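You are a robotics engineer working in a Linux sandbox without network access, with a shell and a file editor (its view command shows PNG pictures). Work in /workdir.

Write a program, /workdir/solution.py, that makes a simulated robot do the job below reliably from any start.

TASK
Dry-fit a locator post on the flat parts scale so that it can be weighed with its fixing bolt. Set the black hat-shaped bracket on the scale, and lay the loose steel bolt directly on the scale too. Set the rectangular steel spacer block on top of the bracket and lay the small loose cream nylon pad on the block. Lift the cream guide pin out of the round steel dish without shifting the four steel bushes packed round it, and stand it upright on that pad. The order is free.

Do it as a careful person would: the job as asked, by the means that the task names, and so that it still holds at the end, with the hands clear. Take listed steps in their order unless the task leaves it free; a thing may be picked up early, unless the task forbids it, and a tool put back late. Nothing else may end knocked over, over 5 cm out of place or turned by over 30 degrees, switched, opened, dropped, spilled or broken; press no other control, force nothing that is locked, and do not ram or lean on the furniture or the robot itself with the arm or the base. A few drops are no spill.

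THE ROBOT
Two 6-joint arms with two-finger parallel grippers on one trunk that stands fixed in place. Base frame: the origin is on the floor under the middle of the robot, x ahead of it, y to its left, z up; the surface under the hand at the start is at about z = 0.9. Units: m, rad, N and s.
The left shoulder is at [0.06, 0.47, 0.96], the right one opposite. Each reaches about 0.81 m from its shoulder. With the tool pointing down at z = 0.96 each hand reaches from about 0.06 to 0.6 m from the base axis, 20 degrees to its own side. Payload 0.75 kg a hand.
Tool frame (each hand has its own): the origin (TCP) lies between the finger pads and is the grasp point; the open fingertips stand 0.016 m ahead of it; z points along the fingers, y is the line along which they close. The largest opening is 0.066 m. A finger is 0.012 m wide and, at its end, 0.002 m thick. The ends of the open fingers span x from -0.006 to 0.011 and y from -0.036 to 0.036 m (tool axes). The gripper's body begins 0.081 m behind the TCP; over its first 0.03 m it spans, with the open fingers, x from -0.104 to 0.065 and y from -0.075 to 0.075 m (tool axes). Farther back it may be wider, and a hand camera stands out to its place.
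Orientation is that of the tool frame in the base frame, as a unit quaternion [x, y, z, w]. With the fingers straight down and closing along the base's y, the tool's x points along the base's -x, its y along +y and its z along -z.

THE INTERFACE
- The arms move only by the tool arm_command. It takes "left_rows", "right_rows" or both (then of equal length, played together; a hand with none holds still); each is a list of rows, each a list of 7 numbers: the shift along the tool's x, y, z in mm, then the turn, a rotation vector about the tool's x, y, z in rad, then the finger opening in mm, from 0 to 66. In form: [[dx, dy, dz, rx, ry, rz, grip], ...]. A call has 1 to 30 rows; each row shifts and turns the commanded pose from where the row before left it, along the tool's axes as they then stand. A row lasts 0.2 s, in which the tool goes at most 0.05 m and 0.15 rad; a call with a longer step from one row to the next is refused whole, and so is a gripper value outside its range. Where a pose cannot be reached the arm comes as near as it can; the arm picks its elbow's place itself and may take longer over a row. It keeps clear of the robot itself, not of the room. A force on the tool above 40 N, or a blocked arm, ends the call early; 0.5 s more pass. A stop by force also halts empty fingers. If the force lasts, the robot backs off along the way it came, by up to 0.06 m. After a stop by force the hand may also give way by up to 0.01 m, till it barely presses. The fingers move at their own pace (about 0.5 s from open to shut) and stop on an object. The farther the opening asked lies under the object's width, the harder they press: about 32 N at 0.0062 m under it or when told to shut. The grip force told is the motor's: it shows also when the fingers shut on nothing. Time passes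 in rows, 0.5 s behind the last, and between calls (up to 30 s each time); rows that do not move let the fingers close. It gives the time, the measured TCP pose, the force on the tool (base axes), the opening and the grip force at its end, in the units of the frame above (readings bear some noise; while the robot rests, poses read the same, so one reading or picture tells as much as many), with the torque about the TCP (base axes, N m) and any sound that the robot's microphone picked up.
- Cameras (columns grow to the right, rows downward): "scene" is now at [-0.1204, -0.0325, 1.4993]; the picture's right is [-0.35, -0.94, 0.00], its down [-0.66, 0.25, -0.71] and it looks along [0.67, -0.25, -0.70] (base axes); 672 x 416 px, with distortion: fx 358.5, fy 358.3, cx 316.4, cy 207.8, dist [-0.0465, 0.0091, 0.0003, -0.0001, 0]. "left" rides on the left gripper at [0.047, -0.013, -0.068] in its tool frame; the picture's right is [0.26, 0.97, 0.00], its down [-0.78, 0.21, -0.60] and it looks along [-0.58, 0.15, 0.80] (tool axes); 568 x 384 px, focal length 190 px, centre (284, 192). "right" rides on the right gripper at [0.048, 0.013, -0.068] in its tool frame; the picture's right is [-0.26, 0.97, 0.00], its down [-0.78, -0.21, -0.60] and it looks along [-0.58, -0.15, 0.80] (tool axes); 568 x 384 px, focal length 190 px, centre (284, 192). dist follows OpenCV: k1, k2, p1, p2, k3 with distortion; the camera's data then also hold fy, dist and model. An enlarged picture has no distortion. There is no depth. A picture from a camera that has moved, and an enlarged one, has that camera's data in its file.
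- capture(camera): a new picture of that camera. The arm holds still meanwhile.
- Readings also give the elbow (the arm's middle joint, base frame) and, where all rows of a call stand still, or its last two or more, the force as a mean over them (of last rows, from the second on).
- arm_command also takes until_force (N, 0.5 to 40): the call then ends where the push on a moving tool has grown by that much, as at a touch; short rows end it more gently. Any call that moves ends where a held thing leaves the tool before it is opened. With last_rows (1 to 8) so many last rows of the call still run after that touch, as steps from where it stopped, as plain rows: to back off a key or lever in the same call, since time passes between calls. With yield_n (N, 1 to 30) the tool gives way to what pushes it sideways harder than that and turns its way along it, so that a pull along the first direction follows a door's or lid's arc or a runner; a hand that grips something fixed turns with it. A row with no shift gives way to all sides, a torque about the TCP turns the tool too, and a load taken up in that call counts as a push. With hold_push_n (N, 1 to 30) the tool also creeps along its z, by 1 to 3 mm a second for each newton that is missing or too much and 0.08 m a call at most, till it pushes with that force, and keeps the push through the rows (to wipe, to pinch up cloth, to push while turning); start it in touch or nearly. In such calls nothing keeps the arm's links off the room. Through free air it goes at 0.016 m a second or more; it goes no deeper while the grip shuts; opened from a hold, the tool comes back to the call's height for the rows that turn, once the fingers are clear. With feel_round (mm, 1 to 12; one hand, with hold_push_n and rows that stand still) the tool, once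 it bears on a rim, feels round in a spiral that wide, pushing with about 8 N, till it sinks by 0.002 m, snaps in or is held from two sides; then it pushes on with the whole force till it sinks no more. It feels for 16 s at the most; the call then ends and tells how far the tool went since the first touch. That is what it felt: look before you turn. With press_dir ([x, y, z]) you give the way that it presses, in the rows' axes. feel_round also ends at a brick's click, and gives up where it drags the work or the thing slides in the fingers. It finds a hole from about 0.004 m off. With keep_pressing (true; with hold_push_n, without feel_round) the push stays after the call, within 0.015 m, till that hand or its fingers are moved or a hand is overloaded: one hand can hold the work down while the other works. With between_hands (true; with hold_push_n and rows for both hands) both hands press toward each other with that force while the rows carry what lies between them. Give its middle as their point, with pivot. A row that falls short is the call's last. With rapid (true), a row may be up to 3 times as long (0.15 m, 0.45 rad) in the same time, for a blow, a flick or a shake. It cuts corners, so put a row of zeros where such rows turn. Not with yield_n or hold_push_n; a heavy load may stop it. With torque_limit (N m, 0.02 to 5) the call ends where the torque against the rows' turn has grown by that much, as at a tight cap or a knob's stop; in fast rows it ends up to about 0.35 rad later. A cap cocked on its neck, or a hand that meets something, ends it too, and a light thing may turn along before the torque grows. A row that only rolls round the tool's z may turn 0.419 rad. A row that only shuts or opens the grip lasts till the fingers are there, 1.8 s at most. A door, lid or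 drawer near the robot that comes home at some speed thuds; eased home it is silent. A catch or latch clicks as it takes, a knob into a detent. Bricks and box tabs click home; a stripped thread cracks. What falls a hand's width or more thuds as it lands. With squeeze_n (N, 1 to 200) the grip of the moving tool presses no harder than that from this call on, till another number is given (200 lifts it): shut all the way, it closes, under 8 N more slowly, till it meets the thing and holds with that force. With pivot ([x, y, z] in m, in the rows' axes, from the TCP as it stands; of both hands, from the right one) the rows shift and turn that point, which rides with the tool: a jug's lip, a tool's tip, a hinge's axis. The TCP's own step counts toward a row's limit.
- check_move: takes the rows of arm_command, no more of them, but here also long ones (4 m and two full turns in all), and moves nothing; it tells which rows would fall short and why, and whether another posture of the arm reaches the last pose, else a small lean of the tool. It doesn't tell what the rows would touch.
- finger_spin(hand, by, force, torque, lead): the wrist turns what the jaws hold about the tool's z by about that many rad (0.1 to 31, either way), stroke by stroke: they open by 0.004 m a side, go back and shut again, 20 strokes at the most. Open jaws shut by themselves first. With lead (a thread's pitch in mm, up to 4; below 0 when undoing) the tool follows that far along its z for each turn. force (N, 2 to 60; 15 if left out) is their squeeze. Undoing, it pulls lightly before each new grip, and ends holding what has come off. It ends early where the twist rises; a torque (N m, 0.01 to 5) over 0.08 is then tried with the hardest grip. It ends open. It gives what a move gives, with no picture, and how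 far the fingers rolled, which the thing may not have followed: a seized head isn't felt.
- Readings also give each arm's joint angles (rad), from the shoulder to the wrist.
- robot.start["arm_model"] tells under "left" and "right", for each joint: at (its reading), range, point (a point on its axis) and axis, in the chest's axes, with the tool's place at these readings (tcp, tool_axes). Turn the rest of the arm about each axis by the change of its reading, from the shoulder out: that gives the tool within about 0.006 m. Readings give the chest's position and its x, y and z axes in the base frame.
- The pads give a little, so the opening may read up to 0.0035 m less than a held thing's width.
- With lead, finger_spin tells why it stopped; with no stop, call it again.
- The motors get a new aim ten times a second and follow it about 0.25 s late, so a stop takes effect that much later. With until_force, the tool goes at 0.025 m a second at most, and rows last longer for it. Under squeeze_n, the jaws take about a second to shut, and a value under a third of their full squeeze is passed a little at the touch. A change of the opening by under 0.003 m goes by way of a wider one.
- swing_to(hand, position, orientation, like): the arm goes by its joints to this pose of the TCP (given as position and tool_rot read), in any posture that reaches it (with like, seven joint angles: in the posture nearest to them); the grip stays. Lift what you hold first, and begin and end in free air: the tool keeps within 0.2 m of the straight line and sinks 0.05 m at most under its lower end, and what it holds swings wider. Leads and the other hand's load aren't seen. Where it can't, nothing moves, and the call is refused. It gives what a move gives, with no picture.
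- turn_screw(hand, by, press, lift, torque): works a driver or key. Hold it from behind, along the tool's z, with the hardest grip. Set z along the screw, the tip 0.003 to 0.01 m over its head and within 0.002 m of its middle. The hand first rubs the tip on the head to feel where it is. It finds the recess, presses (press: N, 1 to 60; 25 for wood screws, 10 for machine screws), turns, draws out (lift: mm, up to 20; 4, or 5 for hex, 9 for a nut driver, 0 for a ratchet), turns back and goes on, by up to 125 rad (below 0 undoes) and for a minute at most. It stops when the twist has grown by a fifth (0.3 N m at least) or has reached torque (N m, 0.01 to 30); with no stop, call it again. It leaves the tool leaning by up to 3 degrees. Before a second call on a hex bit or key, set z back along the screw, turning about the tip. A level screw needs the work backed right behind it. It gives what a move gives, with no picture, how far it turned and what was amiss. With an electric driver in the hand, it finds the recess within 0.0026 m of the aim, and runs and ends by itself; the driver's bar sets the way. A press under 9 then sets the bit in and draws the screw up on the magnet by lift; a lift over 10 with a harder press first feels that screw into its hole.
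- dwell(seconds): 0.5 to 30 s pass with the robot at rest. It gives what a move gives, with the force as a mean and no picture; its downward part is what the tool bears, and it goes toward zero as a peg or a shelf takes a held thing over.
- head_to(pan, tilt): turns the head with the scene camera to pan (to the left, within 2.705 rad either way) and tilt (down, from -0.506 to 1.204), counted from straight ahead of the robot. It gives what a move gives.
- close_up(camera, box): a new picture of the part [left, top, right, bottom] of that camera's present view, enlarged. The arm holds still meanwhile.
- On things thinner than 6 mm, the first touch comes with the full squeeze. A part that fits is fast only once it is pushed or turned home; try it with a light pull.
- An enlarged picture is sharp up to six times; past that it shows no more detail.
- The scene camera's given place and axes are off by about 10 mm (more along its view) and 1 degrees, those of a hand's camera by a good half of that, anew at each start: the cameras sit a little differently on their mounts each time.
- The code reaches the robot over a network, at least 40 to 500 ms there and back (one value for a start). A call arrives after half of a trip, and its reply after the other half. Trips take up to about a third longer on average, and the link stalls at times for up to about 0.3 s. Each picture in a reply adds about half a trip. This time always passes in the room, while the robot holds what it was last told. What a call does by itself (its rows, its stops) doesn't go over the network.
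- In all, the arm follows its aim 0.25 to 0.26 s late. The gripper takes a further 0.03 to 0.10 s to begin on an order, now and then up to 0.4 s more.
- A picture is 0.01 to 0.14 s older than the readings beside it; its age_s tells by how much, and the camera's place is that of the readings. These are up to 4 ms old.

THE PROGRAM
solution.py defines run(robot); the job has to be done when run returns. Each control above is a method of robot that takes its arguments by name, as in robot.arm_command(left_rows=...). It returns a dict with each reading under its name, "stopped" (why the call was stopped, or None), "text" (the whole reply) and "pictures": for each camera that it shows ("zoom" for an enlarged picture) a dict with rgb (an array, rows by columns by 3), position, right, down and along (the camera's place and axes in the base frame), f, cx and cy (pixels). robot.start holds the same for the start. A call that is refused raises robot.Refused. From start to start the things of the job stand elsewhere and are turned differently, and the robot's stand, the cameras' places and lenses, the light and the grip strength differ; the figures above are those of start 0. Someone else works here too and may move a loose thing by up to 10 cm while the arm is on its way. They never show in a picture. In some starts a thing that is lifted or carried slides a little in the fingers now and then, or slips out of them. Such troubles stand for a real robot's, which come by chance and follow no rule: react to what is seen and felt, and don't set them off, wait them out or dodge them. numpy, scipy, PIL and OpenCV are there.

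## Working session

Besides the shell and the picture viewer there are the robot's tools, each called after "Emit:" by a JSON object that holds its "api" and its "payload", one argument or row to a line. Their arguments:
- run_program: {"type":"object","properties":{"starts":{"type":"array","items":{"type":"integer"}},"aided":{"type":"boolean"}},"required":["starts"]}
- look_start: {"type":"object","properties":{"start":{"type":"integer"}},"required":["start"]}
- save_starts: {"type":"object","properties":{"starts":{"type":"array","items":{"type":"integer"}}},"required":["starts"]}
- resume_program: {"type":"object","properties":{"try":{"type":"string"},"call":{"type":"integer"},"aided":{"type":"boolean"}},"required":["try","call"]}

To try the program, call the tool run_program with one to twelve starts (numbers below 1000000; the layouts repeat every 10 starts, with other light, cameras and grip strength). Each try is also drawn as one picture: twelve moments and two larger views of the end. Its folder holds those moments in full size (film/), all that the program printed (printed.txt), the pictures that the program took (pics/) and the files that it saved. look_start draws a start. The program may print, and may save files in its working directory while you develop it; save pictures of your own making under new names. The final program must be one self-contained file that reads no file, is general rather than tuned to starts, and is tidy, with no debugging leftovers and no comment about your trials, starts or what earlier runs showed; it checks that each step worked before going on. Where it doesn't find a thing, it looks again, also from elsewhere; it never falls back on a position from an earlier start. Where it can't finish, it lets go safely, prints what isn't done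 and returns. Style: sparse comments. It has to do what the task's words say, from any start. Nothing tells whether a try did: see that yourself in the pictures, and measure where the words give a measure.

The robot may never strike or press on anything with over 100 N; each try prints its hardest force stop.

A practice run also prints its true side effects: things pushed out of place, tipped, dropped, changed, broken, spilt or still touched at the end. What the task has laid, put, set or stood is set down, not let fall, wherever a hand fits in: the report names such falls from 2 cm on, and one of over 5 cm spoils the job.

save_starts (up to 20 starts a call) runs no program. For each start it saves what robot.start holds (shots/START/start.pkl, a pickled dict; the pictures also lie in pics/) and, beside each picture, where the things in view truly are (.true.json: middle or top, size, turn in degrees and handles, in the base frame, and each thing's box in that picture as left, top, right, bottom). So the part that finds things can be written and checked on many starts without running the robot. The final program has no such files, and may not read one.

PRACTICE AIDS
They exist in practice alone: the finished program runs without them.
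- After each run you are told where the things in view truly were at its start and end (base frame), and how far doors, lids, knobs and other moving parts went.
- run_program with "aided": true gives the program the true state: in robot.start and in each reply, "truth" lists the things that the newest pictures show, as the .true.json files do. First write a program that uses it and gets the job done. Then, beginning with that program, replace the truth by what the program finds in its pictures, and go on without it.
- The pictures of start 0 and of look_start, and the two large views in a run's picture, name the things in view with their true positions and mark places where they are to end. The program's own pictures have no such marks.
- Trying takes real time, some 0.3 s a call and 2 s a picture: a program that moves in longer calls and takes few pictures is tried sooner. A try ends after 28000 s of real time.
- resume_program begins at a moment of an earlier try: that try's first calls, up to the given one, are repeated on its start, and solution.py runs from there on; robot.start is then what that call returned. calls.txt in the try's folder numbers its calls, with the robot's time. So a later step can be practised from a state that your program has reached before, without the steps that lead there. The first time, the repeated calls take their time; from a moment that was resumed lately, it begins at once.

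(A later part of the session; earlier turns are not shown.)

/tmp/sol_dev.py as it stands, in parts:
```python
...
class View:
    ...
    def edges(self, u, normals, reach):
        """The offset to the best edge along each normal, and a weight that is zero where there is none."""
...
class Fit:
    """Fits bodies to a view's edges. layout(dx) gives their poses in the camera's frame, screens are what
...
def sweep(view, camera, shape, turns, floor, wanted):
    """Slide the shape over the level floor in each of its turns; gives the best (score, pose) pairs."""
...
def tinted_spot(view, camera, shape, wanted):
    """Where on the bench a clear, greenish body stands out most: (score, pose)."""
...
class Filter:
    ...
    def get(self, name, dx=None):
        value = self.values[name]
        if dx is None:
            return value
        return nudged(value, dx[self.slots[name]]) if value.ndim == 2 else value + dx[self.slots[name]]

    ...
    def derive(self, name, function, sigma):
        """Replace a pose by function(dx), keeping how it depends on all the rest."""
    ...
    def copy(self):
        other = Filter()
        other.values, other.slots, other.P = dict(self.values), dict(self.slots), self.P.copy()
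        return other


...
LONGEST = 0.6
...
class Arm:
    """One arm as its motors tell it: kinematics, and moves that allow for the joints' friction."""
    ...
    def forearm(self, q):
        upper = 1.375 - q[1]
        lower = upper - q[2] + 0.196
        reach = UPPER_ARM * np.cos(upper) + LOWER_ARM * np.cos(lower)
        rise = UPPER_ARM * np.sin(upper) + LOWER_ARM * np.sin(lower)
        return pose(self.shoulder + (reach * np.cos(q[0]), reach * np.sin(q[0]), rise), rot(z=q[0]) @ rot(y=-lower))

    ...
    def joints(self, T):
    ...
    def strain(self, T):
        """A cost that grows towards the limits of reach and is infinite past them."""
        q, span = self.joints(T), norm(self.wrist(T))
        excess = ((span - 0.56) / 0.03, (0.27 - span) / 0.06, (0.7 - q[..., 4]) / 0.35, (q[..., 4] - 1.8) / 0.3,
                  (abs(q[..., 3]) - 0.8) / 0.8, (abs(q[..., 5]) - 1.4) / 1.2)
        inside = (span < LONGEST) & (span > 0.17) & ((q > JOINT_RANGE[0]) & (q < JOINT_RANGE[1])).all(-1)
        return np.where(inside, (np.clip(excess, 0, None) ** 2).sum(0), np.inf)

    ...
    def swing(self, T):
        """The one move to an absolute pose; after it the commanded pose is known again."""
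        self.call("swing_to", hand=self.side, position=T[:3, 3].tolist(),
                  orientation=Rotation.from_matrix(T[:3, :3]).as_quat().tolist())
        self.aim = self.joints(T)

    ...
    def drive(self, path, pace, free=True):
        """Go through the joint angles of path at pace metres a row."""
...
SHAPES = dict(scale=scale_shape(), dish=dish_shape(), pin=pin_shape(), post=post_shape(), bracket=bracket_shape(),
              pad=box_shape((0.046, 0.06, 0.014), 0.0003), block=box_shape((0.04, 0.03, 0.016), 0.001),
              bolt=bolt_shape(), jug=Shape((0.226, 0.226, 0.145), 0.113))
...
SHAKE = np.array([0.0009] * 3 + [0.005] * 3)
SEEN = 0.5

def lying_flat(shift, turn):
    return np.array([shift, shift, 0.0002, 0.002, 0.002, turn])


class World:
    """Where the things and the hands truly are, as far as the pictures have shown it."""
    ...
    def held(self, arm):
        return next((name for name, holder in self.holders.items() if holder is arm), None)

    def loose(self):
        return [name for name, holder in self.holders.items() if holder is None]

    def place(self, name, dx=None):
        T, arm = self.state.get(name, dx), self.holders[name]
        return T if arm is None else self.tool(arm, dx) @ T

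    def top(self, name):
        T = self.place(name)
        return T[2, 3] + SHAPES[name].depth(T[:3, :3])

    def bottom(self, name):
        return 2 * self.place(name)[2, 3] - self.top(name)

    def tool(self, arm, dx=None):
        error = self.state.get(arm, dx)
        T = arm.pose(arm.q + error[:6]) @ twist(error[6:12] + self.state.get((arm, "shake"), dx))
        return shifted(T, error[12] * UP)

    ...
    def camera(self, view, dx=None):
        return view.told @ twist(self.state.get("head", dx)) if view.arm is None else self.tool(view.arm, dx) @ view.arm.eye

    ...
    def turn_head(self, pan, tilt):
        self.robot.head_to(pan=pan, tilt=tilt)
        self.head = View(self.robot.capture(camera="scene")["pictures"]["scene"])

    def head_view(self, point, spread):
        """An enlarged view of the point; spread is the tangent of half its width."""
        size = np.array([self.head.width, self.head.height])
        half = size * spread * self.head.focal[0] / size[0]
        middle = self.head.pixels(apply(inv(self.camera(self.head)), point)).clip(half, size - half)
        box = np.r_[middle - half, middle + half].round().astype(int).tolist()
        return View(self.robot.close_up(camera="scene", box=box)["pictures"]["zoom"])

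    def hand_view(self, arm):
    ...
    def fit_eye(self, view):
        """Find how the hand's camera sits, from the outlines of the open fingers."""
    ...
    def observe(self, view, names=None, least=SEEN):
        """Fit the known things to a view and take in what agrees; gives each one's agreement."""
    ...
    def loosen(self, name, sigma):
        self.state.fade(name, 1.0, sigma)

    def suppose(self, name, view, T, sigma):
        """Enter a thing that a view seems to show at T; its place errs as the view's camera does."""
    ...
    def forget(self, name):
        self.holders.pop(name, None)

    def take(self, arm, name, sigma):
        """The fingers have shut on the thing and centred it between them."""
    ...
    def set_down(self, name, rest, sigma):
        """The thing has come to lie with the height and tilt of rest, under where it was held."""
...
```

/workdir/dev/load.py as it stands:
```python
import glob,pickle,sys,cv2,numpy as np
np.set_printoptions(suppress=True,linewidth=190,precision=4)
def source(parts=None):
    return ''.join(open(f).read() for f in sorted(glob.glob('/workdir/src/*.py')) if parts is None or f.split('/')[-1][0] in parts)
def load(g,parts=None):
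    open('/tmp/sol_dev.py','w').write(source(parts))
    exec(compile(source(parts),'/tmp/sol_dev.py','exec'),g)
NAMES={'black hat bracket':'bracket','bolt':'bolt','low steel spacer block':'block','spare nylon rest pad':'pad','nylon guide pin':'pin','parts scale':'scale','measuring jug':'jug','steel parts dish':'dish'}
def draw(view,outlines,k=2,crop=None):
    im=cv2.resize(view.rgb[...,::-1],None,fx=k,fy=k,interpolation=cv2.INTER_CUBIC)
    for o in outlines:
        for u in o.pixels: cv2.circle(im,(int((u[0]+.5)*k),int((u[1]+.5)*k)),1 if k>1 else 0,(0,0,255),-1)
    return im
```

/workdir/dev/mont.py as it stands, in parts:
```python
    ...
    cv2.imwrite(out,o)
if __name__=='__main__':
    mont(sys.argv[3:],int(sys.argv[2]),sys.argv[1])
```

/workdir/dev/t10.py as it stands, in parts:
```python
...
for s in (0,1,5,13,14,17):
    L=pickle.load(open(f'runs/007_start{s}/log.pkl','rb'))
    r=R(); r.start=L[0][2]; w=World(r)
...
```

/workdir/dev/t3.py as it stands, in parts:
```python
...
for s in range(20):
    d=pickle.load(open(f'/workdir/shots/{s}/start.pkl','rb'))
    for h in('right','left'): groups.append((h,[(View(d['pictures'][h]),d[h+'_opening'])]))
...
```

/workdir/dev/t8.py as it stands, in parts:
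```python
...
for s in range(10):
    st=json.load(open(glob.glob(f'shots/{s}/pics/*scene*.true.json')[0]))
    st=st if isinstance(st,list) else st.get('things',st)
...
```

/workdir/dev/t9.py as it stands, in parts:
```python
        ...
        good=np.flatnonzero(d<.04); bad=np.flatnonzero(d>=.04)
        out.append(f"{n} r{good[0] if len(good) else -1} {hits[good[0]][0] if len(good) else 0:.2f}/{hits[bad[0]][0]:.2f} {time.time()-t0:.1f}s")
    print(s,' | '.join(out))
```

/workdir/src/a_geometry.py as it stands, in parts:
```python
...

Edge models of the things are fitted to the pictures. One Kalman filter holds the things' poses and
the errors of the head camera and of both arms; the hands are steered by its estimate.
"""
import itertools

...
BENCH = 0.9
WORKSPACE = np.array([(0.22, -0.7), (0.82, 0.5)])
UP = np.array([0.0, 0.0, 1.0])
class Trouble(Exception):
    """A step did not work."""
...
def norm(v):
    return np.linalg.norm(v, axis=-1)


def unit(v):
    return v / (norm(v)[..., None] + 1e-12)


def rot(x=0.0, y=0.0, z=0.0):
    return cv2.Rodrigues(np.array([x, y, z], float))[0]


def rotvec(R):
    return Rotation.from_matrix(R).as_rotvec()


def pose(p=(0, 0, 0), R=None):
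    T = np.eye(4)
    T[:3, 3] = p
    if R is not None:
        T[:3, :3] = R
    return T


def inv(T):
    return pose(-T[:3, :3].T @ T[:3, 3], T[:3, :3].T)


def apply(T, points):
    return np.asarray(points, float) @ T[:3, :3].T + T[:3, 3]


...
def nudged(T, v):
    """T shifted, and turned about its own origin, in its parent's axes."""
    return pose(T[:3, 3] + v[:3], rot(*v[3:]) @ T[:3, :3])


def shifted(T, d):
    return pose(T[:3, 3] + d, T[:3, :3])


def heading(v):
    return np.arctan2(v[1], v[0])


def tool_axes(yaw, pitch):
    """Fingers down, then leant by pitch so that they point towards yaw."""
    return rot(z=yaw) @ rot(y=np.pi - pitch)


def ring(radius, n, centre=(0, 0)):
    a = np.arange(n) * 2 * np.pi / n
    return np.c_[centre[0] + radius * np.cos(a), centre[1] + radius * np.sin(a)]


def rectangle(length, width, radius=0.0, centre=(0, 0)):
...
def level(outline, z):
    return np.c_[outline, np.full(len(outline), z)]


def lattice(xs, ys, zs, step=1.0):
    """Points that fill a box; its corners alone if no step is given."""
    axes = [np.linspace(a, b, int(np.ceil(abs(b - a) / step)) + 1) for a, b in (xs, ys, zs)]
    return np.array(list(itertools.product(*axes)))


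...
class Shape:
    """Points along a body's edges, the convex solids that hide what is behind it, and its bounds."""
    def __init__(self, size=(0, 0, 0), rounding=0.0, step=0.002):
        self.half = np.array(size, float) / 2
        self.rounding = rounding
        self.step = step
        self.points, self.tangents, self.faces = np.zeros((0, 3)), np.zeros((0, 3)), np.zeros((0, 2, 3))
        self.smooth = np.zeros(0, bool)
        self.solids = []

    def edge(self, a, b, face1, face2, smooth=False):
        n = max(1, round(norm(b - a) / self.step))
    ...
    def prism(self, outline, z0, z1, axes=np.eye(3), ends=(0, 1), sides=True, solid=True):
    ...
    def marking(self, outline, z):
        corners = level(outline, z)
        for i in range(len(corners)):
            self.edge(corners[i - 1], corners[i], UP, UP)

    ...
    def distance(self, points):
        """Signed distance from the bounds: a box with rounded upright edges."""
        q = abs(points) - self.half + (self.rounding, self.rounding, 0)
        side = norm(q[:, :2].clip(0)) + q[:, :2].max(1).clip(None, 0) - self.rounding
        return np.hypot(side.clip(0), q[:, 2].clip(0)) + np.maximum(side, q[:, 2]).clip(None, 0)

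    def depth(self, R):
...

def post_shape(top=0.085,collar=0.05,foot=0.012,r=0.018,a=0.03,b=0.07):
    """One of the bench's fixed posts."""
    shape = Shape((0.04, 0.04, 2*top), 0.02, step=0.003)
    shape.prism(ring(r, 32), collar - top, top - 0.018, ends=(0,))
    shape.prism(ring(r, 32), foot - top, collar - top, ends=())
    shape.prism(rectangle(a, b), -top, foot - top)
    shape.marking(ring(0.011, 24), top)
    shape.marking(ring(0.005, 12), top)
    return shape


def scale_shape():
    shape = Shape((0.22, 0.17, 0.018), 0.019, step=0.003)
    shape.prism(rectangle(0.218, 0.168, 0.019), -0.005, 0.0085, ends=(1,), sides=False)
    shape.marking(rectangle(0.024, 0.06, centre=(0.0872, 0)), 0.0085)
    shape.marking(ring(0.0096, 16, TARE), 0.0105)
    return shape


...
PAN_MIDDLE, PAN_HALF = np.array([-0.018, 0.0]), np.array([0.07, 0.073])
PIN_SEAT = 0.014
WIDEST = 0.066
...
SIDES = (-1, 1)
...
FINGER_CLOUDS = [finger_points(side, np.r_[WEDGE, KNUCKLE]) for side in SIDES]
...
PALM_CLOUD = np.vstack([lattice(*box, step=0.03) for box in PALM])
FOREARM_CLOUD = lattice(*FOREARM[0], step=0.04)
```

View /workdir/view/a.png

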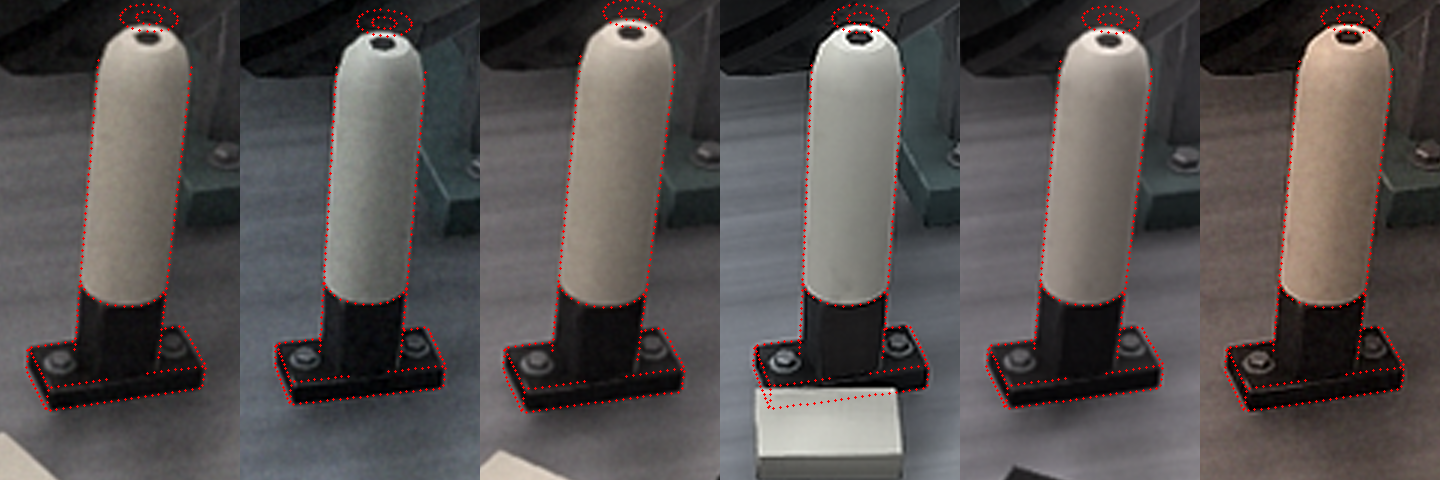

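```bash
cd /workdir; python3 - <<'E'
s=open('src/a_geometry.py').read()
a=s.index('def post_shape'); b=s.index('def scale_shape')
s=s[:a]+'''def post_shape():
    """One of the bench's fixed posts."""
    shape = Shape((0.039, 0.039, 0.16), 0.0195, step=0.003)
    shape.prism(ring(0.018, 32), -0.03, 0.062, ends=(0,))
    shape.prism(ring(0.018, 32), -0.068, -0.03, ends=())
    shape.prism(rectangle(0.03, 0.07), -0.08, -0.068)
    shape.marking(ring(0.011, 24), 0.08)
    shape.marking(ring(0.005, 12), 0.08)
    shape.foot = Shape((0.03, 0.07, 0.032))
    return shape


'''+s[b:]
s=s.replace("        self.solids = []\n","        self.solids = []\n        self.foot = None\n")
s=s.replace('''        """Signed distance from the bounds: a box with rounded upright edges."""''','''        """Signed distance from the bounds: a box with rounded upright edges, and its foot."""''')
s=s.replace('''        return np.hypot(side.clip(0), q[:, 2].clip(0)) + np.maximum(side, q[:, 2]).clip(None, 0)
''','''        gap = np.hypot(side.clip(0), q[:, 2].clip(0)) + np.maximum(side, q[:, 2]).clip(None, 0)
        return np.minimum(gap, self.foot.distance(points + self.half * UP)) if self.foot else gap

    def cloud(self):
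        return lattice(*np.c_[-self.half, self.half], step=0.015)
''')
open('src/a_geometry.py','w').write(s)
E
cat > src/f_search.py <<'E'
# ---------------------------------------------------------------- finding things

PARTS = ("bracket", "bolt", "block", "pad", "pin")
QUARTER = np.pi / 2
# The ways a thing can rest, the usual one first, each with the turn after which it looks the same.
RESTS = dict(scale=[(rot(), 4 * QUARTER)], dish=[(rot(), QUARTER)], post=[(rot(), 0)],
             bracket=[(rot(), np.pi), (rot(x=np.pi), np.pi), (rot(x=QUARTER), 2 * np.pi)],
             block=[(rot(), np.pi), (rot(x=QUARTER), np.pi), (rot(y=QUARTER), np.pi)],
             pad=[(rot(), np.pi), (rot(x=QUARTER), np.pi), (rot(y=QUARTER), np.pi)],
             bolt=[(rot(), 2 * np.pi)],
             pin=[(rot(), 0), (rot(y=QUARTER), 2 * np.pi)])
HEAD_POSES = ((-0.22, 0.76), (-0.55, 0.85), (0.2, 0.85))
TILES = ((0.5, -0.18), (0.49, 0.14), (0.49, -0.45))
WIDE, CLOSE = 0.42, 0.15


def in_workspace(points):
    return ((points[:, :2] > WORKSPACE[0]) & (points[:, :2] < WORKSPACE[1])).all(1)


class Search:
    """Finds things in the pictures and enters them into the world."""

    def __init__(self, world):
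        self.world = world

    def tiles(self):
        return [self.world.head_view((x, y, BENCH), WIDE) for x, y in TILES]

    def vacant(self, floor):
        """Tells for points whether a thing could lie there on that level."""
        world = self.world

        def test(points):
            free = in_workspace(points)
            for name in world.loose():
                if name != "jug" and world.top(name) > floor + 0.005 > world.bottom(name):
                    local = apply(inv(world.place(name)), points) * (1, 1, 0)
                    free &= SHAPES[name].distance(local) > 0.003
            return free

        return test

    def find(self, name, views, rests=1):
        world, shape, hits = self.world, SHAPES[name], []
        for view in views:
            for R, period in RESTS[name][:rests]:
                step = min(0.17, 0.009 / norm(shape.half))
                turns = [rot(z=a) @ R for a in np.arange(0, period + 1e-6, step)]
                hits += [(*hit, view) for hit in sweep(view, world.camera(view), shape, turns, BENCH, self.vacant(BENCH))]
        hits.sort(key=lambda hit: -hit[0])
        return any(self.confirm(name, view, T) for _, T, view in hits[:5])

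    def confirm(self, name, view, T):
        world = self.world
        before = world.state.copy()
        world.suppose(name, view, T, lying_flat(0.005, 0.1))
        if world.observe(view, [name], 0.35).get(name, 0) > 0.35:
            if view.arm is None and norm(SHAPES[name].half) < 0.1:
                view = world.head_view(world.place(name)[:3, 3], CLOSE)
            world.loosen(name, lying_flat(0.001, 0.02))
            if world.observe(view, [name], SURE).get(name, 0) > SURE:
                return True
        world.state = before
        world.forget(name)
        return False

    def pin_in_dish(self):
        world = self.world
        seat = pose((0, 0, PIN_SEAT + SHAPES["pin"].half[2] - SHAPES["dish"].half[2]))
        world.state.derive("pin", lambda dx: world.place("dish", dx) @ seat, (0.002, 0.002, 0.0005, 0.003, 0.003, 0))
        world.holders["pin"] = None
        if world.observe(world.head_view(world.place("pin")[:3, 3], CLOSE), ["pin", "dish"]).get("pin", 0) < SEEN:
            world.forget("pin")
        return "pin" in world

    def jug(self, views):
        world = self.world

        def wanted(points):
            return norm(points[:, :2] - world.place("scale")[:2, 3]) > 0.25

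        score, T, view = max(((*tinted_spot(view, world.camera(view), SHAPES["jug"], wanted), view) for view in views),
                             key=lambda hit: hit[0])
        if score > 0.009:
            world.suppose("jug", view, T, np.zeros(6))


E
sed -i 's/^SEEN = 0.5/SEEN, SURE = 0.42, 0.5/' src/e_world.py
cat > src/g_plan.py <<'E'
# ---------------------------------------------------------------- planning

SUPPORT = dict(bracket="scale", bolt="scale", block="bracket", pad="block", pin="pad")
PITCHES = np.radians([-40, -25, -12, 0, 12, 22, 32, 40, 46, 51, 58, 65])
TIP_GAP = 0.0025
Grasp = collections.namedtuple("Grasp", "hold width opening cost")


def hover(T, share=1.0):
    """T drawn back along the fingers and raised."""
    away = np.array(T)
    away[..., :3, 3] += share * (0.034 * UP - 0.026 * T[..., :3, 2])
    return away


def crowding(gap):
    return np.inf if gap < 0.003 else 2.5 * (max(0.018 - gap, 0) / 0.015) ** 2


def fingers_cloud(opening):
    return np.vstack([cloud + (0, side * opening / 2, 0) for cloud, side in zip(FINGER_CLOUDS, SIDES)])


def grips(name, T):
    """Ways to pinch a thing that lies at T: (closing line, point, its depth in the fingers, width, cost)."""
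    R, size = T[:3, :3], 2 * SHAPES[name].half
    if name in ("pin", "bolt"):
        axis, width, depth = (R[:, 2], 0.036, 0.006) if name == "pin" else (R[:, 0], 0.0096, 0.012)
        if abs(axis[2]) > 0.8:
            return [(R @ level(ring(1, 24), 0)[i], T[:3, 3] + 0.02 * UP, depth, width, 0) for i in range(12)]
        point = apply(T, (0, 0, 0.004) if name == "pin" else (-0.006, 0, -0.0015))
        return [(unit(np.cross(axis, UP)), point, depth, width, 0)]
    if name == "bracket" and R[2, 2] > 0.8:
        return [(R[:, 1], apply(T, (0, 0, 0.0075)), 0.008, size[1], 0)]
    return [(R[:, i], T[:3, 3] + max(SHAPES[name].depth(R) - 0.009, 0) * UP, 0.01, size[i], 2 * (size[i] > 0.055))
            for i in range(3) if abs(R[2, i]) < 0.5 and size[i] < 0.061]


class Planner:
    """Chooses how to grip a thing, where to put it and which way to go."""

    def __init__(self, world):
        self.world = world

    def gap(self, arm, T, opening, target=None, floor=None):
        """The least room round the arm at T. The fingers may touch the target and come near the floor."""
        world = self.world
        fingers = apply(T, fingers_cloud(opening))
        if floor is None and world.held(arm):
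            name = world.held(arm)
            fingers = np.r_[fingers, apply(T @ world.state.get(name), SHAPES[name].cloud())]
        body = np.r_[apply(T, PALM_CLOUD), apply(arm.forearm(arm.joints(T)), FOREARM_CLOUD)]
        both = np.r_[body, fingers]
        gaps = [(both if floor is None else body)[:, 2].min() - BENCH]
        for name in world.loose():
            near = name == target or floor is not None and world.top(name) < floor + 0.003
            gaps.append(SHAPES[name].distance(apply(inv(world.place(name)), body if near else both)).min())
        return min(gaps)

    def room(self, arm, T, opening, name, floor):
        return crowding(min(self.gap(arm, hover(T, share), opening, name, floor) for share in (0, 0.5, 1)))

    def grasps(self, arm, name):
        world, found = self.world, []
        T, floor = world.place(name), world.bottom(name)
        tips = fingers_cloud(0.0)
        for line, point, depth, width, cost in grips(name, T):
            flat = name in ("pad", "block")
            for side, skew, back, pitch in itertools.product(SIDES, (0, -0.1, 0.1, -0.22, 0.22) if flat else (0,),
                                                             (0, 0.007, 0.013) if name == "pad" else (0,), PITCHES):
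                y = rot(z=skew) @ line * side
                z = unit(y[2] * y - UP)
                R = np.c_[np.cross(y, z), y, z]
                ahead = rot(z=-skew) @ R[:, 0] * -np.sign(pitch)
                R = R @ rot(y=-pitch)
                grasp = pose(point - back * ahead - depth * R[:, 2], R)
                lowest = apply(grasp, tips)[:, 2].min()
                grasp[2, 3] += max(floor + (TIP_GAP if width > 0.02 else 0.0015) - lowest, 0)
                chord = width / np.cos(skew) + 0.016 * abs(np.tan(skew))
                total = cost + 0.6 * (pitch - 0.3) ** 2 + 7 * abs(skew) + 110 * back + 400 * max(chord - 0.06, 0)
                found.append((grasp, width, min(chord + 0.022, WIDEST), total if chord < 0.0625 else np.inf))
        if not found:
            return []
        poses = np.array([grasp[0] for grasp in found])
        costs = np.array([grasp[3] for grasp in found]) + np.maximum(arm.strain(poses), arm.strain(hover(poses)))
        chosen = []
        for i in np.argsort(costs)[:np.isfinite(costs).sum()][:250]:
            grasp, width, opening, _ = found[i]
            cost = costs[i] + self.room(arm, grasp, opening, name, floor)
            if np.isfinite(cost):
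                chosen.append(Grasp(inv(T) @ grasp, width, opening, cost))
            if len(chosen) > 50:
                break
        return chosen

    def seat(self, name, dx=None):
        """A level frame on top of the thing's support."""
        support = SUPPORT[name]
        T = self.world.place(support, dx)
        middle = apply(T, (*PAN_MIDDLE, 0)) if support == "scale" else T[:3, 3]
        if name == "pin":
            middle = (middle + 2 * self.world.place("block", dx)[:3, 3]) / 3
        return pose((*middle[:2], self.world.top(support)), rot(z=heading(T[:, 0])))

    def spots(self, name):
        """Where the thing may end, in the frame of its seat, and what speaks against each place."""
        world, shape, seat, found = self.world, SHAPES[name], self.seat(name), []
        on_pan = SUPPORT[name] == "scale"
        flips = (rot(), rot(x=np.pi)) if name in ("block", "pad") else (rot(),)
        middles = lattice((-0.05, 0.05), (-0.06, 0.06), (0, 0), 0.01) if on_pan else np.zeros((1, 3))
        footprint = lattice(*np.c_[-shape.half, shape.half][:2], (0, 0), 0.012)
        left = world.arms[1]
        for middle, turn, flip in itertools.product(middles, range(24), flips):
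            spot = pose(middle + shape.half * UP, rot(z=turn * np.pi / 12) @ flip)
            cost = 0.0 if turn % 6 == 0 or name == "pin" else 0.3 if on_pan else 2.0
            if on_pan:
                points = apply(spot, footprint)
                margins = np.r_[PAN_HALF - points[:, :2].max(0), PAN_HALF + points[:, :2].min(0)]
                if margins.min() < 0.006:
                    continue
                cost += (max(0.016 - margins.min(), 0) / 0.01) ** 2
                for other in {"bracket", "bolt"} - {name}:
                    if other in world.loose() and world.bottom(other) > seat[2, 3] - 0.005:
                        gap = SHAPES[other].distance(apply(inv(world.place(other)) @ seat, points)).min()
                        cost += crowding(gap / 2)
                if name == "bracket":
                    far = norm(apply(seat, middle)[:2] - left.shoulder[:2])
                    cost += (max(0.062 - margins.max(), 0) / 0.008) ** 2 + (max(far - 0.65, 0) / 0.04) ** 2
                    cost += 8 * norm(middle)
            if np.isfinite(cost):
                found.append((spot, cost))
        return np.array([spot for spot, _ in found]), np.array([cost for _, cost in found])

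    def placing(self, arm, name, grasps):
        """The cheapest grasp and spot together: (cost, grasp, spot), or None."""
        spots, costs = self.spots(name)
        if not grasps or not len(spots):
            return None
        seat = self.seat(name)
        tools = (seat @ spots)[:, None] @ np.array([grasp.hold for grasp in grasps])
        costs = costs[:, None] + [grasp.cost for grasp in grasps]
        costs += np.maximum(arm.strain(tools), arm.strain(hover(tools)))
        costs[tools[..., 2, 2] > -0.3] = np.inf
        best = (np.inf, None, None)
        for index in np.argsort(costs, None)[:400]:
            i, j = np.unravel_index(index, costs.shape)
            if costs[i, j] >= best[0]:
                break
            cost = costs[i, j] + self.room(arm, tools[i, j], grasps[j].opening, None, seat[2, 3])
            if cost < best[0]:
                best = (cost, grasps[j], spots[i])
        return best if np.isfinite(best[0]) else None

    def transfer(self, name):
        """The arm and the grasp that serve best to bring the thing to its place."""
        plans = [(self.placing(arm, name, self.grasps(arm, name)), arm) for arm in self.world.arms]
        plans = [(plan[0], arm, plan[1]) for plan, arm in plans if plan]
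        if not plans:
            raise Trouble(f"no grip brings the {name} to its place")
        return min(plans, key=lambda plan: plan[0])[1:]

    def raised(self, arm, T, z):
        T = shifted(T, max(z - T[2, 3], 0) * UP)
        wrist = arm.wrist(T)
        over = norm(wrist[:2]) - np.sqrt(max((LONGEST - 0.002) ** 2 - wrist[2] ** 2, 0.01))
        return shifted(T, -max(over, 0) * unit(wrist * (1, 1, 0)))

    def route(self, arm, goal):
        """Tool poses that lead up, across and down to the goal, as low as is safe."""
        start, best = self.world.tool(arm), (0.002, None)
        enough = min(0.014, *(self.gap(arm, T, arm.opening) - 0.002 for T in (start, goal)))
        for rise in (0, 0.015, 0.03, 0.05, 0.08, 0.12, 0.16, 0.2):
            z = max(start[2, 3], goal[2, 3]) + rise
            stops = [start, self.raised(arm, start, z), self.raised(arm, goal, z), goal]
            across = arm.joints(np.array(stops[1:3]))
            count = int(abs(across[1] - across[0]) @ (12, 10, 8, 3, 5, 2)) + 2
            path = straight(*stops[:2]) + [arm.pose(q) for q in np.linspace(*across, count)[1:]] + straight(*stops[2:])
            gap = min(self.gap(arm, T, arm.opening) for T in path)
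            if gap >= enough:
                return path
            if gap > best[0]:
                best = (gap, path)
        if best[1] is None:
            raise Trouble(f"the {arm.side} hand finds no clear way")
        return best[1]


def straight(start, end, step=0.012):
    move = np.r_[end[:3, 3] - start[:3, 3], rotvec(end[:3, :3] @ start[:3, :3].T)]
    count = int(max(norm(move[:3]) / step, norm(move[3:]) / 0.1)) + 1
    return [nudged(start, move * (i + 1) / count) for i in range(count)]


E
sed -i 's/^import itertools/import collections\nimport itertools/' src/a_geometry.py
cat > src/h_job.py <<'E'
# ---------------------------------------------------------------- the job

FAST, CARRY, SLOW = 0.035, 0.018, 0.004
PARKED = dict(right=(0.2, -0.5, 1.2), left=(0.24, 0.44, 1.2))


class Job:
    def __init__(self, robot):
        self.world = World(robot)
        self.search = Search(self.world)
        self.planner = Planner(self.world)
        self.parked = set()

    # ------------------------------------------------ moving and looking

    def follow(self, arm, path, pace, free=True):
        self.parked.discard(arm)
        arm.drive([self.world.goal(arm, T) for T in path], pace, free)

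    def travel(self, arm, goal):
        self.follow(arm, self.planner.route(arm, goal), CARRY if self.world.held(arm) else FAST)

    def glide(self, arm, goal, pace=SLOW, free=True):
        self.follow(arm, straight(self.world.tool(arm), goal), pace, free)

    def park(self, arm):
        if arm not in self.parked:
            goal = pose(PARKED[arm.side], tool_axes(0, 0))
            if arm.aim is None:
                arm.swing(goal)
            else:
                self.travel(arm, goal)
            self.parked.add(arm)

    def look(self, arm, *needed):
        """Take a picture from the hand; the needed things must be where they were thought to be."""
        world = self.world
        view = world.hand_view(arm)
        for name in needed:
            if world.holders[name] is None:
                world.loosen(name, lying_flat(0.001, 0.015 * (name != "pin")))
            else:
                world.loosen(name, (0.002, 0.0003, 0.002, 0.008, 0.05, 0.008))
        agreement = world.observe(view)
        for name in needed:
            if agreement.get(name, 1) < SEEN:
                raise Trouble(f"the {name} is not where it was")
        return agreement

    def calibrate(self, arm):
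        world = self.world
        middle = world.place("scale")[:3, 3]
        yaw = heading(middle - arm.shoulder)
        good = 0
        for turn, pitch, back, height in ((0, 0.35, 0.16, 1.1), (-0.5, 0.1, 0.16, 1.09), (0.4, 0.5, 0.12, 1.1),
                                          (0, 0.1, 0.2, 1.12), (0, 0.6, 0.1, 1.12)):
            point = middle - back * np.array([np.cos(yaw), np.sin(yaw), 0])
            goal = self.planner.raised(arm, pose(point, tool_axes(yaw + turn * np.sign(yaw), pitch)), height)
            self.travel(arm, goal)
            view = world.hand_view(arm)
            if arm.eye is not arm.told_eye or world.fit_eye(view):
                good += world.observe(view).get("scale", 0) > 0.6
            if good == 2:
                return
        raise Trouble(f"the {arm.side} hand's camera does not make out the scale")

    def survey(self):
        world, search = self.world, self.search
        for arm in world.arms:
            self.park(arm)
        world.turn_head(*HEAD_POSES[0])
        tiles = search.tiles()
        for name in ("scale", "dish", "post", "bracket", "pad", "block", "bolt"):
            if not search.find(name, tiles[:1]) and not search.find(name, tiles[1:]):
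                print("not found", name)
            if name == "dish":
                search.pin_in_dish()
        for view in tiles:
            world.observe(view)
        search.jug(tiles[2:])

    # ------------------------------------------------ picking and putting

    def align(self, arm, goal, needed, tolerance):
        """Steer by the hand's camera till the tool stands at goal() within the tolerance across the fingers."""
        for _ in range(5):
            self.look(arm, *needed)
            error = inv(goal()) @ self.world.tool(arm)
            if abs(error[1, 3]) < tolerance and norm(error[:3, 3]) < 2 * tolerance and norm(rotvec(error[:3, :3])) < 0.025:
                return
            self.glide(arm, goal())

    def pick(self, arm, name, grasp):
        world = self.world

        def goal(share):
            return lambda: hover(world.place(name) @ grasp.hold, share)

        arm.fingers(grasp.opening)
        self.travel(arm, self.planner.raised(arm, goal(1)(), goal(1)()[2, 3] + 0.05))
        self.look(arm, name)
        self.glide(arm, goal(1)(), CARRY)
        self.look(arm, name)
        spare = (grasp.opening - grasp.width) / 2
        self.glide(arm, goal(0.4)())
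        self.align(arm, goal(0.4), [name], min(spare / 3, 0.002))
        self.glide(arm, goal(0)())
        self.align(arm, goal(0), [name], 0.0007 if name == "pin" else 0.002)
        if name == "pin":
            arm.fingers(0.0, 4)
        arm.fingers(0.0)
        if not -0.005 < arm.opening - grasp.width < 0.004:
            raise Trouble(f"the fingers missed the {name}")
        world.take(arm, name, (0.0015, 0.0005, 0.0015, 0.03, 0.03, 0.03))
        self.look(arm, name)
        self.glide(arm, shifted(world.tool(arm), 0.04 * UP))
        self.look(arm, name)

    def put(self, arm, name, grasp):
        world, planner = self.world, self.planner
        plan = planner.placing(arm, name, [grasp._replace(hold=inv(world.state.get(name)))])
        if plan is None:
            raise Trouble(f"the {name} cannot be brought to its place as it is held")
        spot = plan[2]

        def goal(height):
            return lambda: shifted(planner.seat(name) @ spot @ inv(world.state.get(name)), height * UP)

        self.travel(arm, goal(0.025)())
        self.look(arm, name, SUPPORT[name])
        self.glide(arm, goal(0.008)())
        self.align(arm, goal(0.008), [name, SUPPORT[name]], 0.0015)
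        self.glide(arm, goal(-0.0015)(), free=False)
        self.look(arm, name)
        world.set_down(name, planner.seat(name) @ spot, lying_flat(0.001, 0.02))
        arm.fingers(grasp.opening)
        self.glide(arm, hover(world.tool(arm)))
        self.look(arm, name)

    def work(self):
        world = self.world
        self.survey()
        for name in PARTS:
            arm, grasp = self.planner.transfer(name)
            for other in world.arms:
                if other is not arm:
                    self.park(other)
            if arm.eye is arm.told_eye:
                self.calibrate(arm)
            self.pick(arm, name, grasp)
            self.put(arm, name, grasp)
        for arm in world.arms:
            self.park(arm)


def run(robot):
    try:
        Job(robot).work()
    except Trouble as trouble:
        print(trouble)
E
cat > dev/hooks.py <<'E'


# ======== DEV HOOKS (not part of the final program)
import pickle as _pk, time as _time, traceback as _tb, os as _os, sys as _sys
np.set_printoptions(suppress=True, linewidth=200, precision=1)
_NAMES={'black hat bracket':'bracket','bolt':'bolt','low steel spacer block':'block','spare nylon rest pad':'pad','nylon guide pin':'pin','parts scale':'scale'}
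class _Log:
    def __init__(s, robot):
        s._r=robot; s.start=robot.start; s.Refused=robot.Refused; s.log=[('start',{},robot.start)]; s.truth={}; s.last=robot.start
    def __getattr__(s, name):
        def f(**k):
            try: r=getattr(s._r,name)(**k)
            except s.Refused as e:
                s.log.append((name,k,str(e))); raise
            rr=dict(r)
            rr['pictures']={c:dict(p,rgb=cv2.imencode('.png',p['rgb'],[cv2.IMWRITE_PNG_COMPRESSION,1])[1]) for c,p in r.get('pictures',{}).items()}
            s.log.append((name,k,rr))
            if 'left_position' in r: s.last=r
            for t in r.get('truth',[]) or []:
                if t['name'] in _NAMES: s.truth[_NAMES[t['name']]]=(t,len(s.log))
            return r
        return f
_G={'n':0,'draw':False,'out':[]}
def _say(*a):
    _G['out'].append(f"[{len(_G['log'].log)-1}] "+' '.join(str(x) for x in a))
    if _G.get('echo'): _sys.stdout.write(_G['out'][-1]+'\n')
_fit0=Fit.__init__
def _fit(self,*a,**k):
    _fit0(self,*a,**k); _G['fit']=self
Fit.__init__=_fit
def _dump(view):
    if not _G['draw']: return
    im=view.rgb[...,::-1].copy()
    im=cv2.resize(im,None,fx=2,fy=2,interpolation=cv2.INTER_CUBIC)
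    for o in _G['fit'].outlines:
        for u in o.pixels: cv2.circle(im,(int((u[0]+.5)*2),int((u[1]+.5)*2)),1,(0,0,255),-1)
    cv2.imwrite(f"{_G['draw']}/{len(_G['log'].log)-1:03d}.jpg",im)
_obs=World.observe
def _observe(self,view,*a,**k):
    pre={n:self.place(n) for n in self.holders}; pt=self.tool(view.arm) if view.arm else None
    r=_obs(self,view,*a,**k); s=''
    for n,v in r.items():
        s+=f' {n} {v:.2f}'
        t=_G['log'].truth.get(n)
        if t and t[1]==len(_G['log'].log) and n in self.holders and n!='scale': s+=str(1000*(self.place(n)[:3,3]-t[0]['centre']))
        if self.holders.get(n) is not None:
            d=inv(pt)@pre[n]; e=self.state.get(n); s+=f' inhand{1000*(e[:3,3]-d[:3,3])}{np.degrees(rotvec(e[:3,:3]@d[:3,:3].T))}'
    if view.arm: T=self.tool(view.arm); s+=f' | tool moved {1000*(T[:3,3]-pt[:3,3])}{np.degrees(rotvec(T[:3,:3]@pt[:3,:3].T))}'
    _say('see',view.arm.side if view.arm else 'head',s)
    if r: _dump(view)
    return r
World.observe=_observe
_fe=World.fit_eye
def _fit_eye(self,view):
    r=_fe(self,view); _say('eye',r,_G['fit'].agreement*100,_G['fit'].shift*1000); _dump(view); return r
World.fit_eye=_fit_eye
_dr=Arm.drive
def _drive(self,path,pace,free=True):
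    q0=self.q
    try: _dr(self,path,pace,free)
    finally:
        d=self.pose(self.q)[:3,3]-self.pose(path[-1])[:3,3]
        _say('drive',self.side,f'{1000*norm(self.pose(q0)[:3,3]-self.pose(path[-1])[:3,3]):.0f}mm miss',1000*d,'q',1000*(self.q-path[-1]),'F',np.array(_G['log'].last[self.side+'_ft_force']))
        if self.aim is not None: _G.setdefault('lag',[]).append((self.side,q0,np.array(path),self.aim,self.q,pace,free))
Arm.drive=_drive
_fi=Arm.fingers
def _fingers(self,*a,**k):
    try: _fi(self,*a,**k)
    finally: _say('fingers',a,self.opening,_G['log'].last[self.side+'_finger_force'])
Arm.fingers=_fingers
_pl=Planner.placing
def _placing(self,arm,name,grasps):
    r=_pl(self,arm,name,grasps)
    if r:
        T=self.world.place(name)@r[1].hold; S=self.seat(name)@r[2]@r[1].hold
        f=lambda T:f"{1000*T[:3,3]} pitch {np.degrees(np.arctan2(-T[2,0],-T[2,2])):.0f} yaw {np.degrees(heading(T[:,1])-np.pi/2):.0f}"
        _say('plan',name,arm.side,f'cost {r[0]:.1f} ({r[1].cost:.1f}) w {r[1].width}',f(T),'->',f(S))
    return r
Planner.placing=_placing
_tr=Trouble.__init__
def _trouble(self,*a):
    _tr(self,*a); _say('TROUBLE',*a)
Trouble.__init__=_trouble
_run=run
def run(robot):
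    log=_G['log']=_Log(robot); t0=_time.time()
    try: _run(log)
    except Exception: print(_tb.format_exc()[-1500:])
    finally:
        if not _G.get('replay'):
            _pk.dump(log.log,open('log.pkl','wb')); _pk.dump(_G.get('lag',[]),open('lag.pkl','wb')); open('trace.txt','w').write('\n'.join(_G['out'])+'\n')
        print('calls',len(log.log),'real',round(_time.time()-t0),[l for l in _G['out'] if 'TROUBLE' in l])
E
cat > dev/build.sh <<'E'
#!/bin/bash
cd /workdir; if [ "$1" = final ]; then cat src/*.py > solution.py; else cat src/*.py dev/hooks.py > solution.py; fi; python3 -m py_compile solution.py && wc -l solution.py
E
chmod +x dev/build.sh
cat > dev/replay.py <<'E'
"""python3 dev/replay.py RUN_DIR [upto] : replays logged replies through the present source; draws fits into /tmp/fit"""
import sys,pickle,cv2,os,glob,shutil
sys.path.insert(0,'/workdir/dev')
from load import source
class End(BaseException): pass
class Replay:
    class Refused(Exception): pass
    def __init__(s,log,upto): s.log=log; s.start=log[0][2]; s.i=0; s.upto=upto
    def __getattr__(s,name):
        def f(**k):
            s.i+=1
            if s.i>=min(len(s.log),s.upto+1): raise End
            n,kk,r=s.log[s.i]
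            if n!=name: print('DIVERGED',s.i,n,name); raise End
            if isinstance(r,str): raise s.Refused(r)
            return dict(r,pictures={c:dict(p,rgb=cv2.imdecode(p['rgb'],1)) for c,p in r['pictures'].items()})
        return f
def replay(d,upto=9999,echo=True):
    g={}; src=source()+open('/workdir/dev/hooks.py').read(); open('/tmp/sol_dev.py','w').write(src); exec(compile(src,'/tmp/sol_dev.py','exec'),g)
    shutil.rmtree('/tmp/fit',ignore_errors=True); os.makedirs('/tmp/fit')
    g['_G'].update(replay=True,draw='/tmp/fit',echo=echo)
    J=g['Job'].__init__
    def init(s,r): g['job']=s; J(s,r)
    g['Job'].__init__=init
    try: g['run'](Replay(pickle.load(open(d+'/log.pkl','rb')),upto))
    except End: pass
    return g
if __name__=='__main__': replay(sys.argv[1],int(sys.argv[2]) if len(sys.argv)>2 else 9999)
E
dev/build.sh
cat > dev/t11.py <<'E'
import sys,time,json; sys.path.insert(0,'dev')
from load import *
load(globals())
class R: pass
def scene(s):
    r=R(); r.start=pickle.load(open(f'shots/{s}/start.pkl','rb')); w=World(r)
    tr=json.load(open(glob.glob(f'shots/{s}/pics/*scene*.true.json')[0])); tr=tr if isinstance(tr,list) else tr['things']
    tr={NAMES[t['name']]:t for t in tr if t['name'] in NAMES}
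    def put(n,x,y,z,a): w.state.put(n,pose((x,y,z+SHAPES[n].half[2]),rot(z=a)),np.zeros(6)); w.holders[n]=None
    for n in ('scale','bracket','pad','block','bolt'):
        t=tr[n]; put(n,*t['centre'][:2],.9,np.radians(t['yaw']-90*(n=='scale')))
    x,y=tr['scale']['centre'][:2]; put('dish',x+.01,y+.2,.9,0); put('pin',x+.01,y+.2,.914,0)
    x,y=tr['jug']['centre'][:2]; put('jug',x+.011,y-.016,.9,0); put('post',x+.216,y+.246,.9,0)
    return w
f=lambda T:f"{(1000*T[:3,3]).round()} p{np.degrees(np.arctan2(-T[2,0],-T[2,2])):.0f} y{np.degrees(heading(T[:,1])-np.pi/2):.0f}"
if __name__=='__main__':
  for s in eval(sys.argv[1]):
    w=scene(s); P=Planner(w)
    for n in PARTS:
        t0=time.time()
        try: arm,g=P.transfer(n)
        except Trouble as e: print(s,e); break
        c,g,spot=P.placing(arm,n,[g]); T=w.place(n)@g.hold; S=P.seat(n)@spot
        print(s,n,arm.side,f'{c:.1f} ({g.cost:.1f}) w{g.width}',f(T),f'gap {1000*P.gap(arm,T,g.opening,n,w.bottom(n)):.0f} span {norm(arm.wrist(T)):.3f} ->',f(S@g.hold),f'{norm(arm.wrist(S@g.hold)):.3f}',(spot[:2,3]*1000).round(),f'{time.time()-t0:.1f}s')
        w.state.values[n]=S
E
timeout 550 python3 -u dev/t11.py "(0,1,3,6)"
```

```text
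1444 solution.py
0 bracket right 0.2 (0.1) w0.044 [ 372. -287.  926.] p22 y-252 gap 52 span 0.384 -> [437. -60. 944.] p22 y0 0.537 [  0. -10.] 1.9s
0 bolt right 1.8 (0.6) w0.0096 [ 339. -405.  917.] p40 y-73 gap 30 span 0.325 -> [408.   0. 935.] p40 y0 0.534 [-30.  50.] 2.5s
0 block right 0.1 (0.1) w0.03 [ 486. -183.  919.] p22 y-243 gap 24 span 0.530 -> [436. -60. 959.] p22 y0 0.541 [0. 0.] 0.7s
0 pad right 2.0 (2.0) w0.06 [ 580. -252.  919.] p22 y18 gap 32 span 0.510 -> [440. -64. 975.] p22 y90 0.543 [0. 0.] 1.2s
0 pin left 0.2 (0.2) w0.036 [467. 154. 993.] p46 y-75 gap 34 span 0.444 -> [ 438.  -56. 1049.] p46 y-60 0.554 [0. 0.] 0.7s
1 bracket right 0.3 (0.1) w0.044 [ 466. -280.  925.] p32 y-33 gap 43 span 0.425 -> [467. -14. 943.] p32 y90 0.558 [-20. -10.] 1.2s
1 bolt right 1.1 (0.4) w0.0096 [ 381. -126.  916.] p46 y-30 gap 18 span 0.470 -> [537. -33. 934.] p46 y90 0.571 [ 50. -30.] 2.4s
1 block right 0.4 (0.4) w0.04 [ 361. -186.  918.] p40 y-39 gap 31 span 0.431 -> [467. -16. 958.] p40 y90 0.542 [0. 0.] 0.7s
1 pad right 4.5 (4.5) w0.06 [ 696. -165.  916.] p51 y-14 gap 11 span 0.600 -> [459. -10. 972.] p51 y-0 0.539 [0. 0.] 0.8s
1 pin left 0.1 (0.1) w0.036 [513. 203. 994.] p40 y-60 gap 34 span 0.458 -> [ 464.   -7. 1050.] p40 y-45 0.554 [0. 0.] 0.6s
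3 bracket right 2.7 (0.8) w0.044 [ 549. -357.  926.] p12 y-1 gap 9 span 0.489 -> [452. -97. 944.] p12 y90 0.544 [-40.  20.] 1.3s
3 bolt right 0.2 (0.1) w0.0096 [ 346. -338.  918.] p22 y76 gap 18 span 0.310 -> [ 522. -143.  936.] p22 y90 0.550 [ 30. -30.] 2.2s
3 block right 0.0 (0.0) w0.04 [ 489. -257.  919.] p22 y76 gap 38 span 0.458 -> [448. -95. 959.] p22 y0 0.522 [0. 0.] 0.7s
3 pad right 2.7 (2.7) w0.06 [ 605. -265.  918.] p40 y-13 gap 11 span 0.493 -> [446. -95. 974.] p40 y0 0.484 [0. 0.] 2.6s
3 pin left 0.4 (0.2) w0.036 [519.  90. 993.] p51 y-75 gap 35 span 0.503 -> [ 450.  -91. 1049.] p51 y-60 0.570 [0. 0.] 0.7s
6 bracket right 0.9 (0.0) w0.044 [ 482. -348.  926.] p22 y31 gap 35 span 0.398 -> [462. -84. 944.] p22 y90 0.536 [-30.  10.] 1.5s
6 bolt right 0.7 (0.1) w0.0096 [ 396. -373.  918.] p22 y77 gap 23 span 0.351 -> [ 532. -120.  936.] p22 y75 0.555 [ 40. -30.] 1.7s
6 block right 0.0 (0.0) w0.03 [ 344. -193.  919.] p22 y49 gap 47 span 0.353 -> [458. -81. 959.] p22 y0 0.538 [0. 0.] 0.8s
6 pad right 4.8 (4.8) w0.06 [ 703. -234.  917.] p46 y-4 gap 8 span 0.565 -> [461. -88. 973.] p46 y84 0.479 [0. 0.] 1.0s
6 pin left 0.3 (0.2) w0.036 [519. 114. 993.] p51 y-75 gap 35 span 0.493 -> [ 460.  -77. 1049.] p51 y-60 0.566 [0. 0.] 0.7s
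```

Emit:
{"api": "run_program", "payload": {
  "starts": [0],
  "aided": true
}}

```text
start 0: the program ran to its end; ended at 356 s after 160 calls; force stops 0; side effects: none; picture: runs/008_start0/film.png
truly, at the start (base frame, m): black hat bracket middle [0.371, -0.284, 0.911], turned 108.0 degrees; parts scale pan top [0.44, -0.05, 0.918], turned 90.0 degrees; bolt middle [0.34, -0.407, 0.909], turned 107.0 degrees; low steel spacer block middle [0.484, -0.18, 0.908], turned 117.0 degrees; spare nylon rest pad middle [0.584, -0.251, 0.907], turned -162.0 degrees; nylon guide pin middle [0.468, 0.15, 0.969], turned 90.0 degrees; steel spacer bush middle [0.468, 0.188, 0.929], turned 90.0 degrees; steel spacer bush middle [0.468, 0.112, 0.929], turned 90.0 degrees; steel spacer bush middle [0.43, 0.15, 0.929], turned 90.0 degrees; steel spacer bush middle [0.506, 0.15, 0.929], turned 90.0 degrees; parts scale middle [0.458, -0.05, 0.909], turned 90.0 degrees; steel parts dish middle [0.468, 0.15, 0.921], turned 90.0 degrees; parts scale tare button middle [0.544, 0.005, 0.919], slid to -0.0 (shut 0.0, open 0.002); measuring jug middle [0.44, -0.58, 0.972], turned 120.0 degrees
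truly, at the end (base frame, m): black hat bracket middle [0.442, -0.059, 0.929], turned 0.0 degrees; parts scale pan top [0.44, -0.051, 0.918], turned 90.0 degrees; bolt middle [0.412, 0.0, 0.927], turned 179.0 degrees; low steel spacer block middle [0.443, -0.06, 0.948], turned 0.0 degrees; spare nylon rest pad middle [0.445, -0.06, 0.963], turned -91.0 degrees; nylon guide pin middle [0.443, -0.059, 1.025], turned 104.0 degrees; steel spacer bush middle [0.468, 0.188, 0.929], turned 90.0 degrees; steel spacer bush middle [0.468, 0.112, 0.929], turned 90.0 degrees; steel spacer bush middle [0.43, 0.15, 0.929], turned 90.0 degrees; steel spacer bush middle [0.506, 0.15, 0.929], turned 90.0 degrees; measuring jug middle [0.44, -0.58, 0.972], turned 120.0 degrees; lid middle [0.46, -0.85, 1.16], turned 110.0 degrees
truly, parts that move: parts scale tare button slides from 0 (shut) to 2 (open) mm: -0 at the start, -0 to -0 on the way, -0 at the end
calls 161 real 611 []
```

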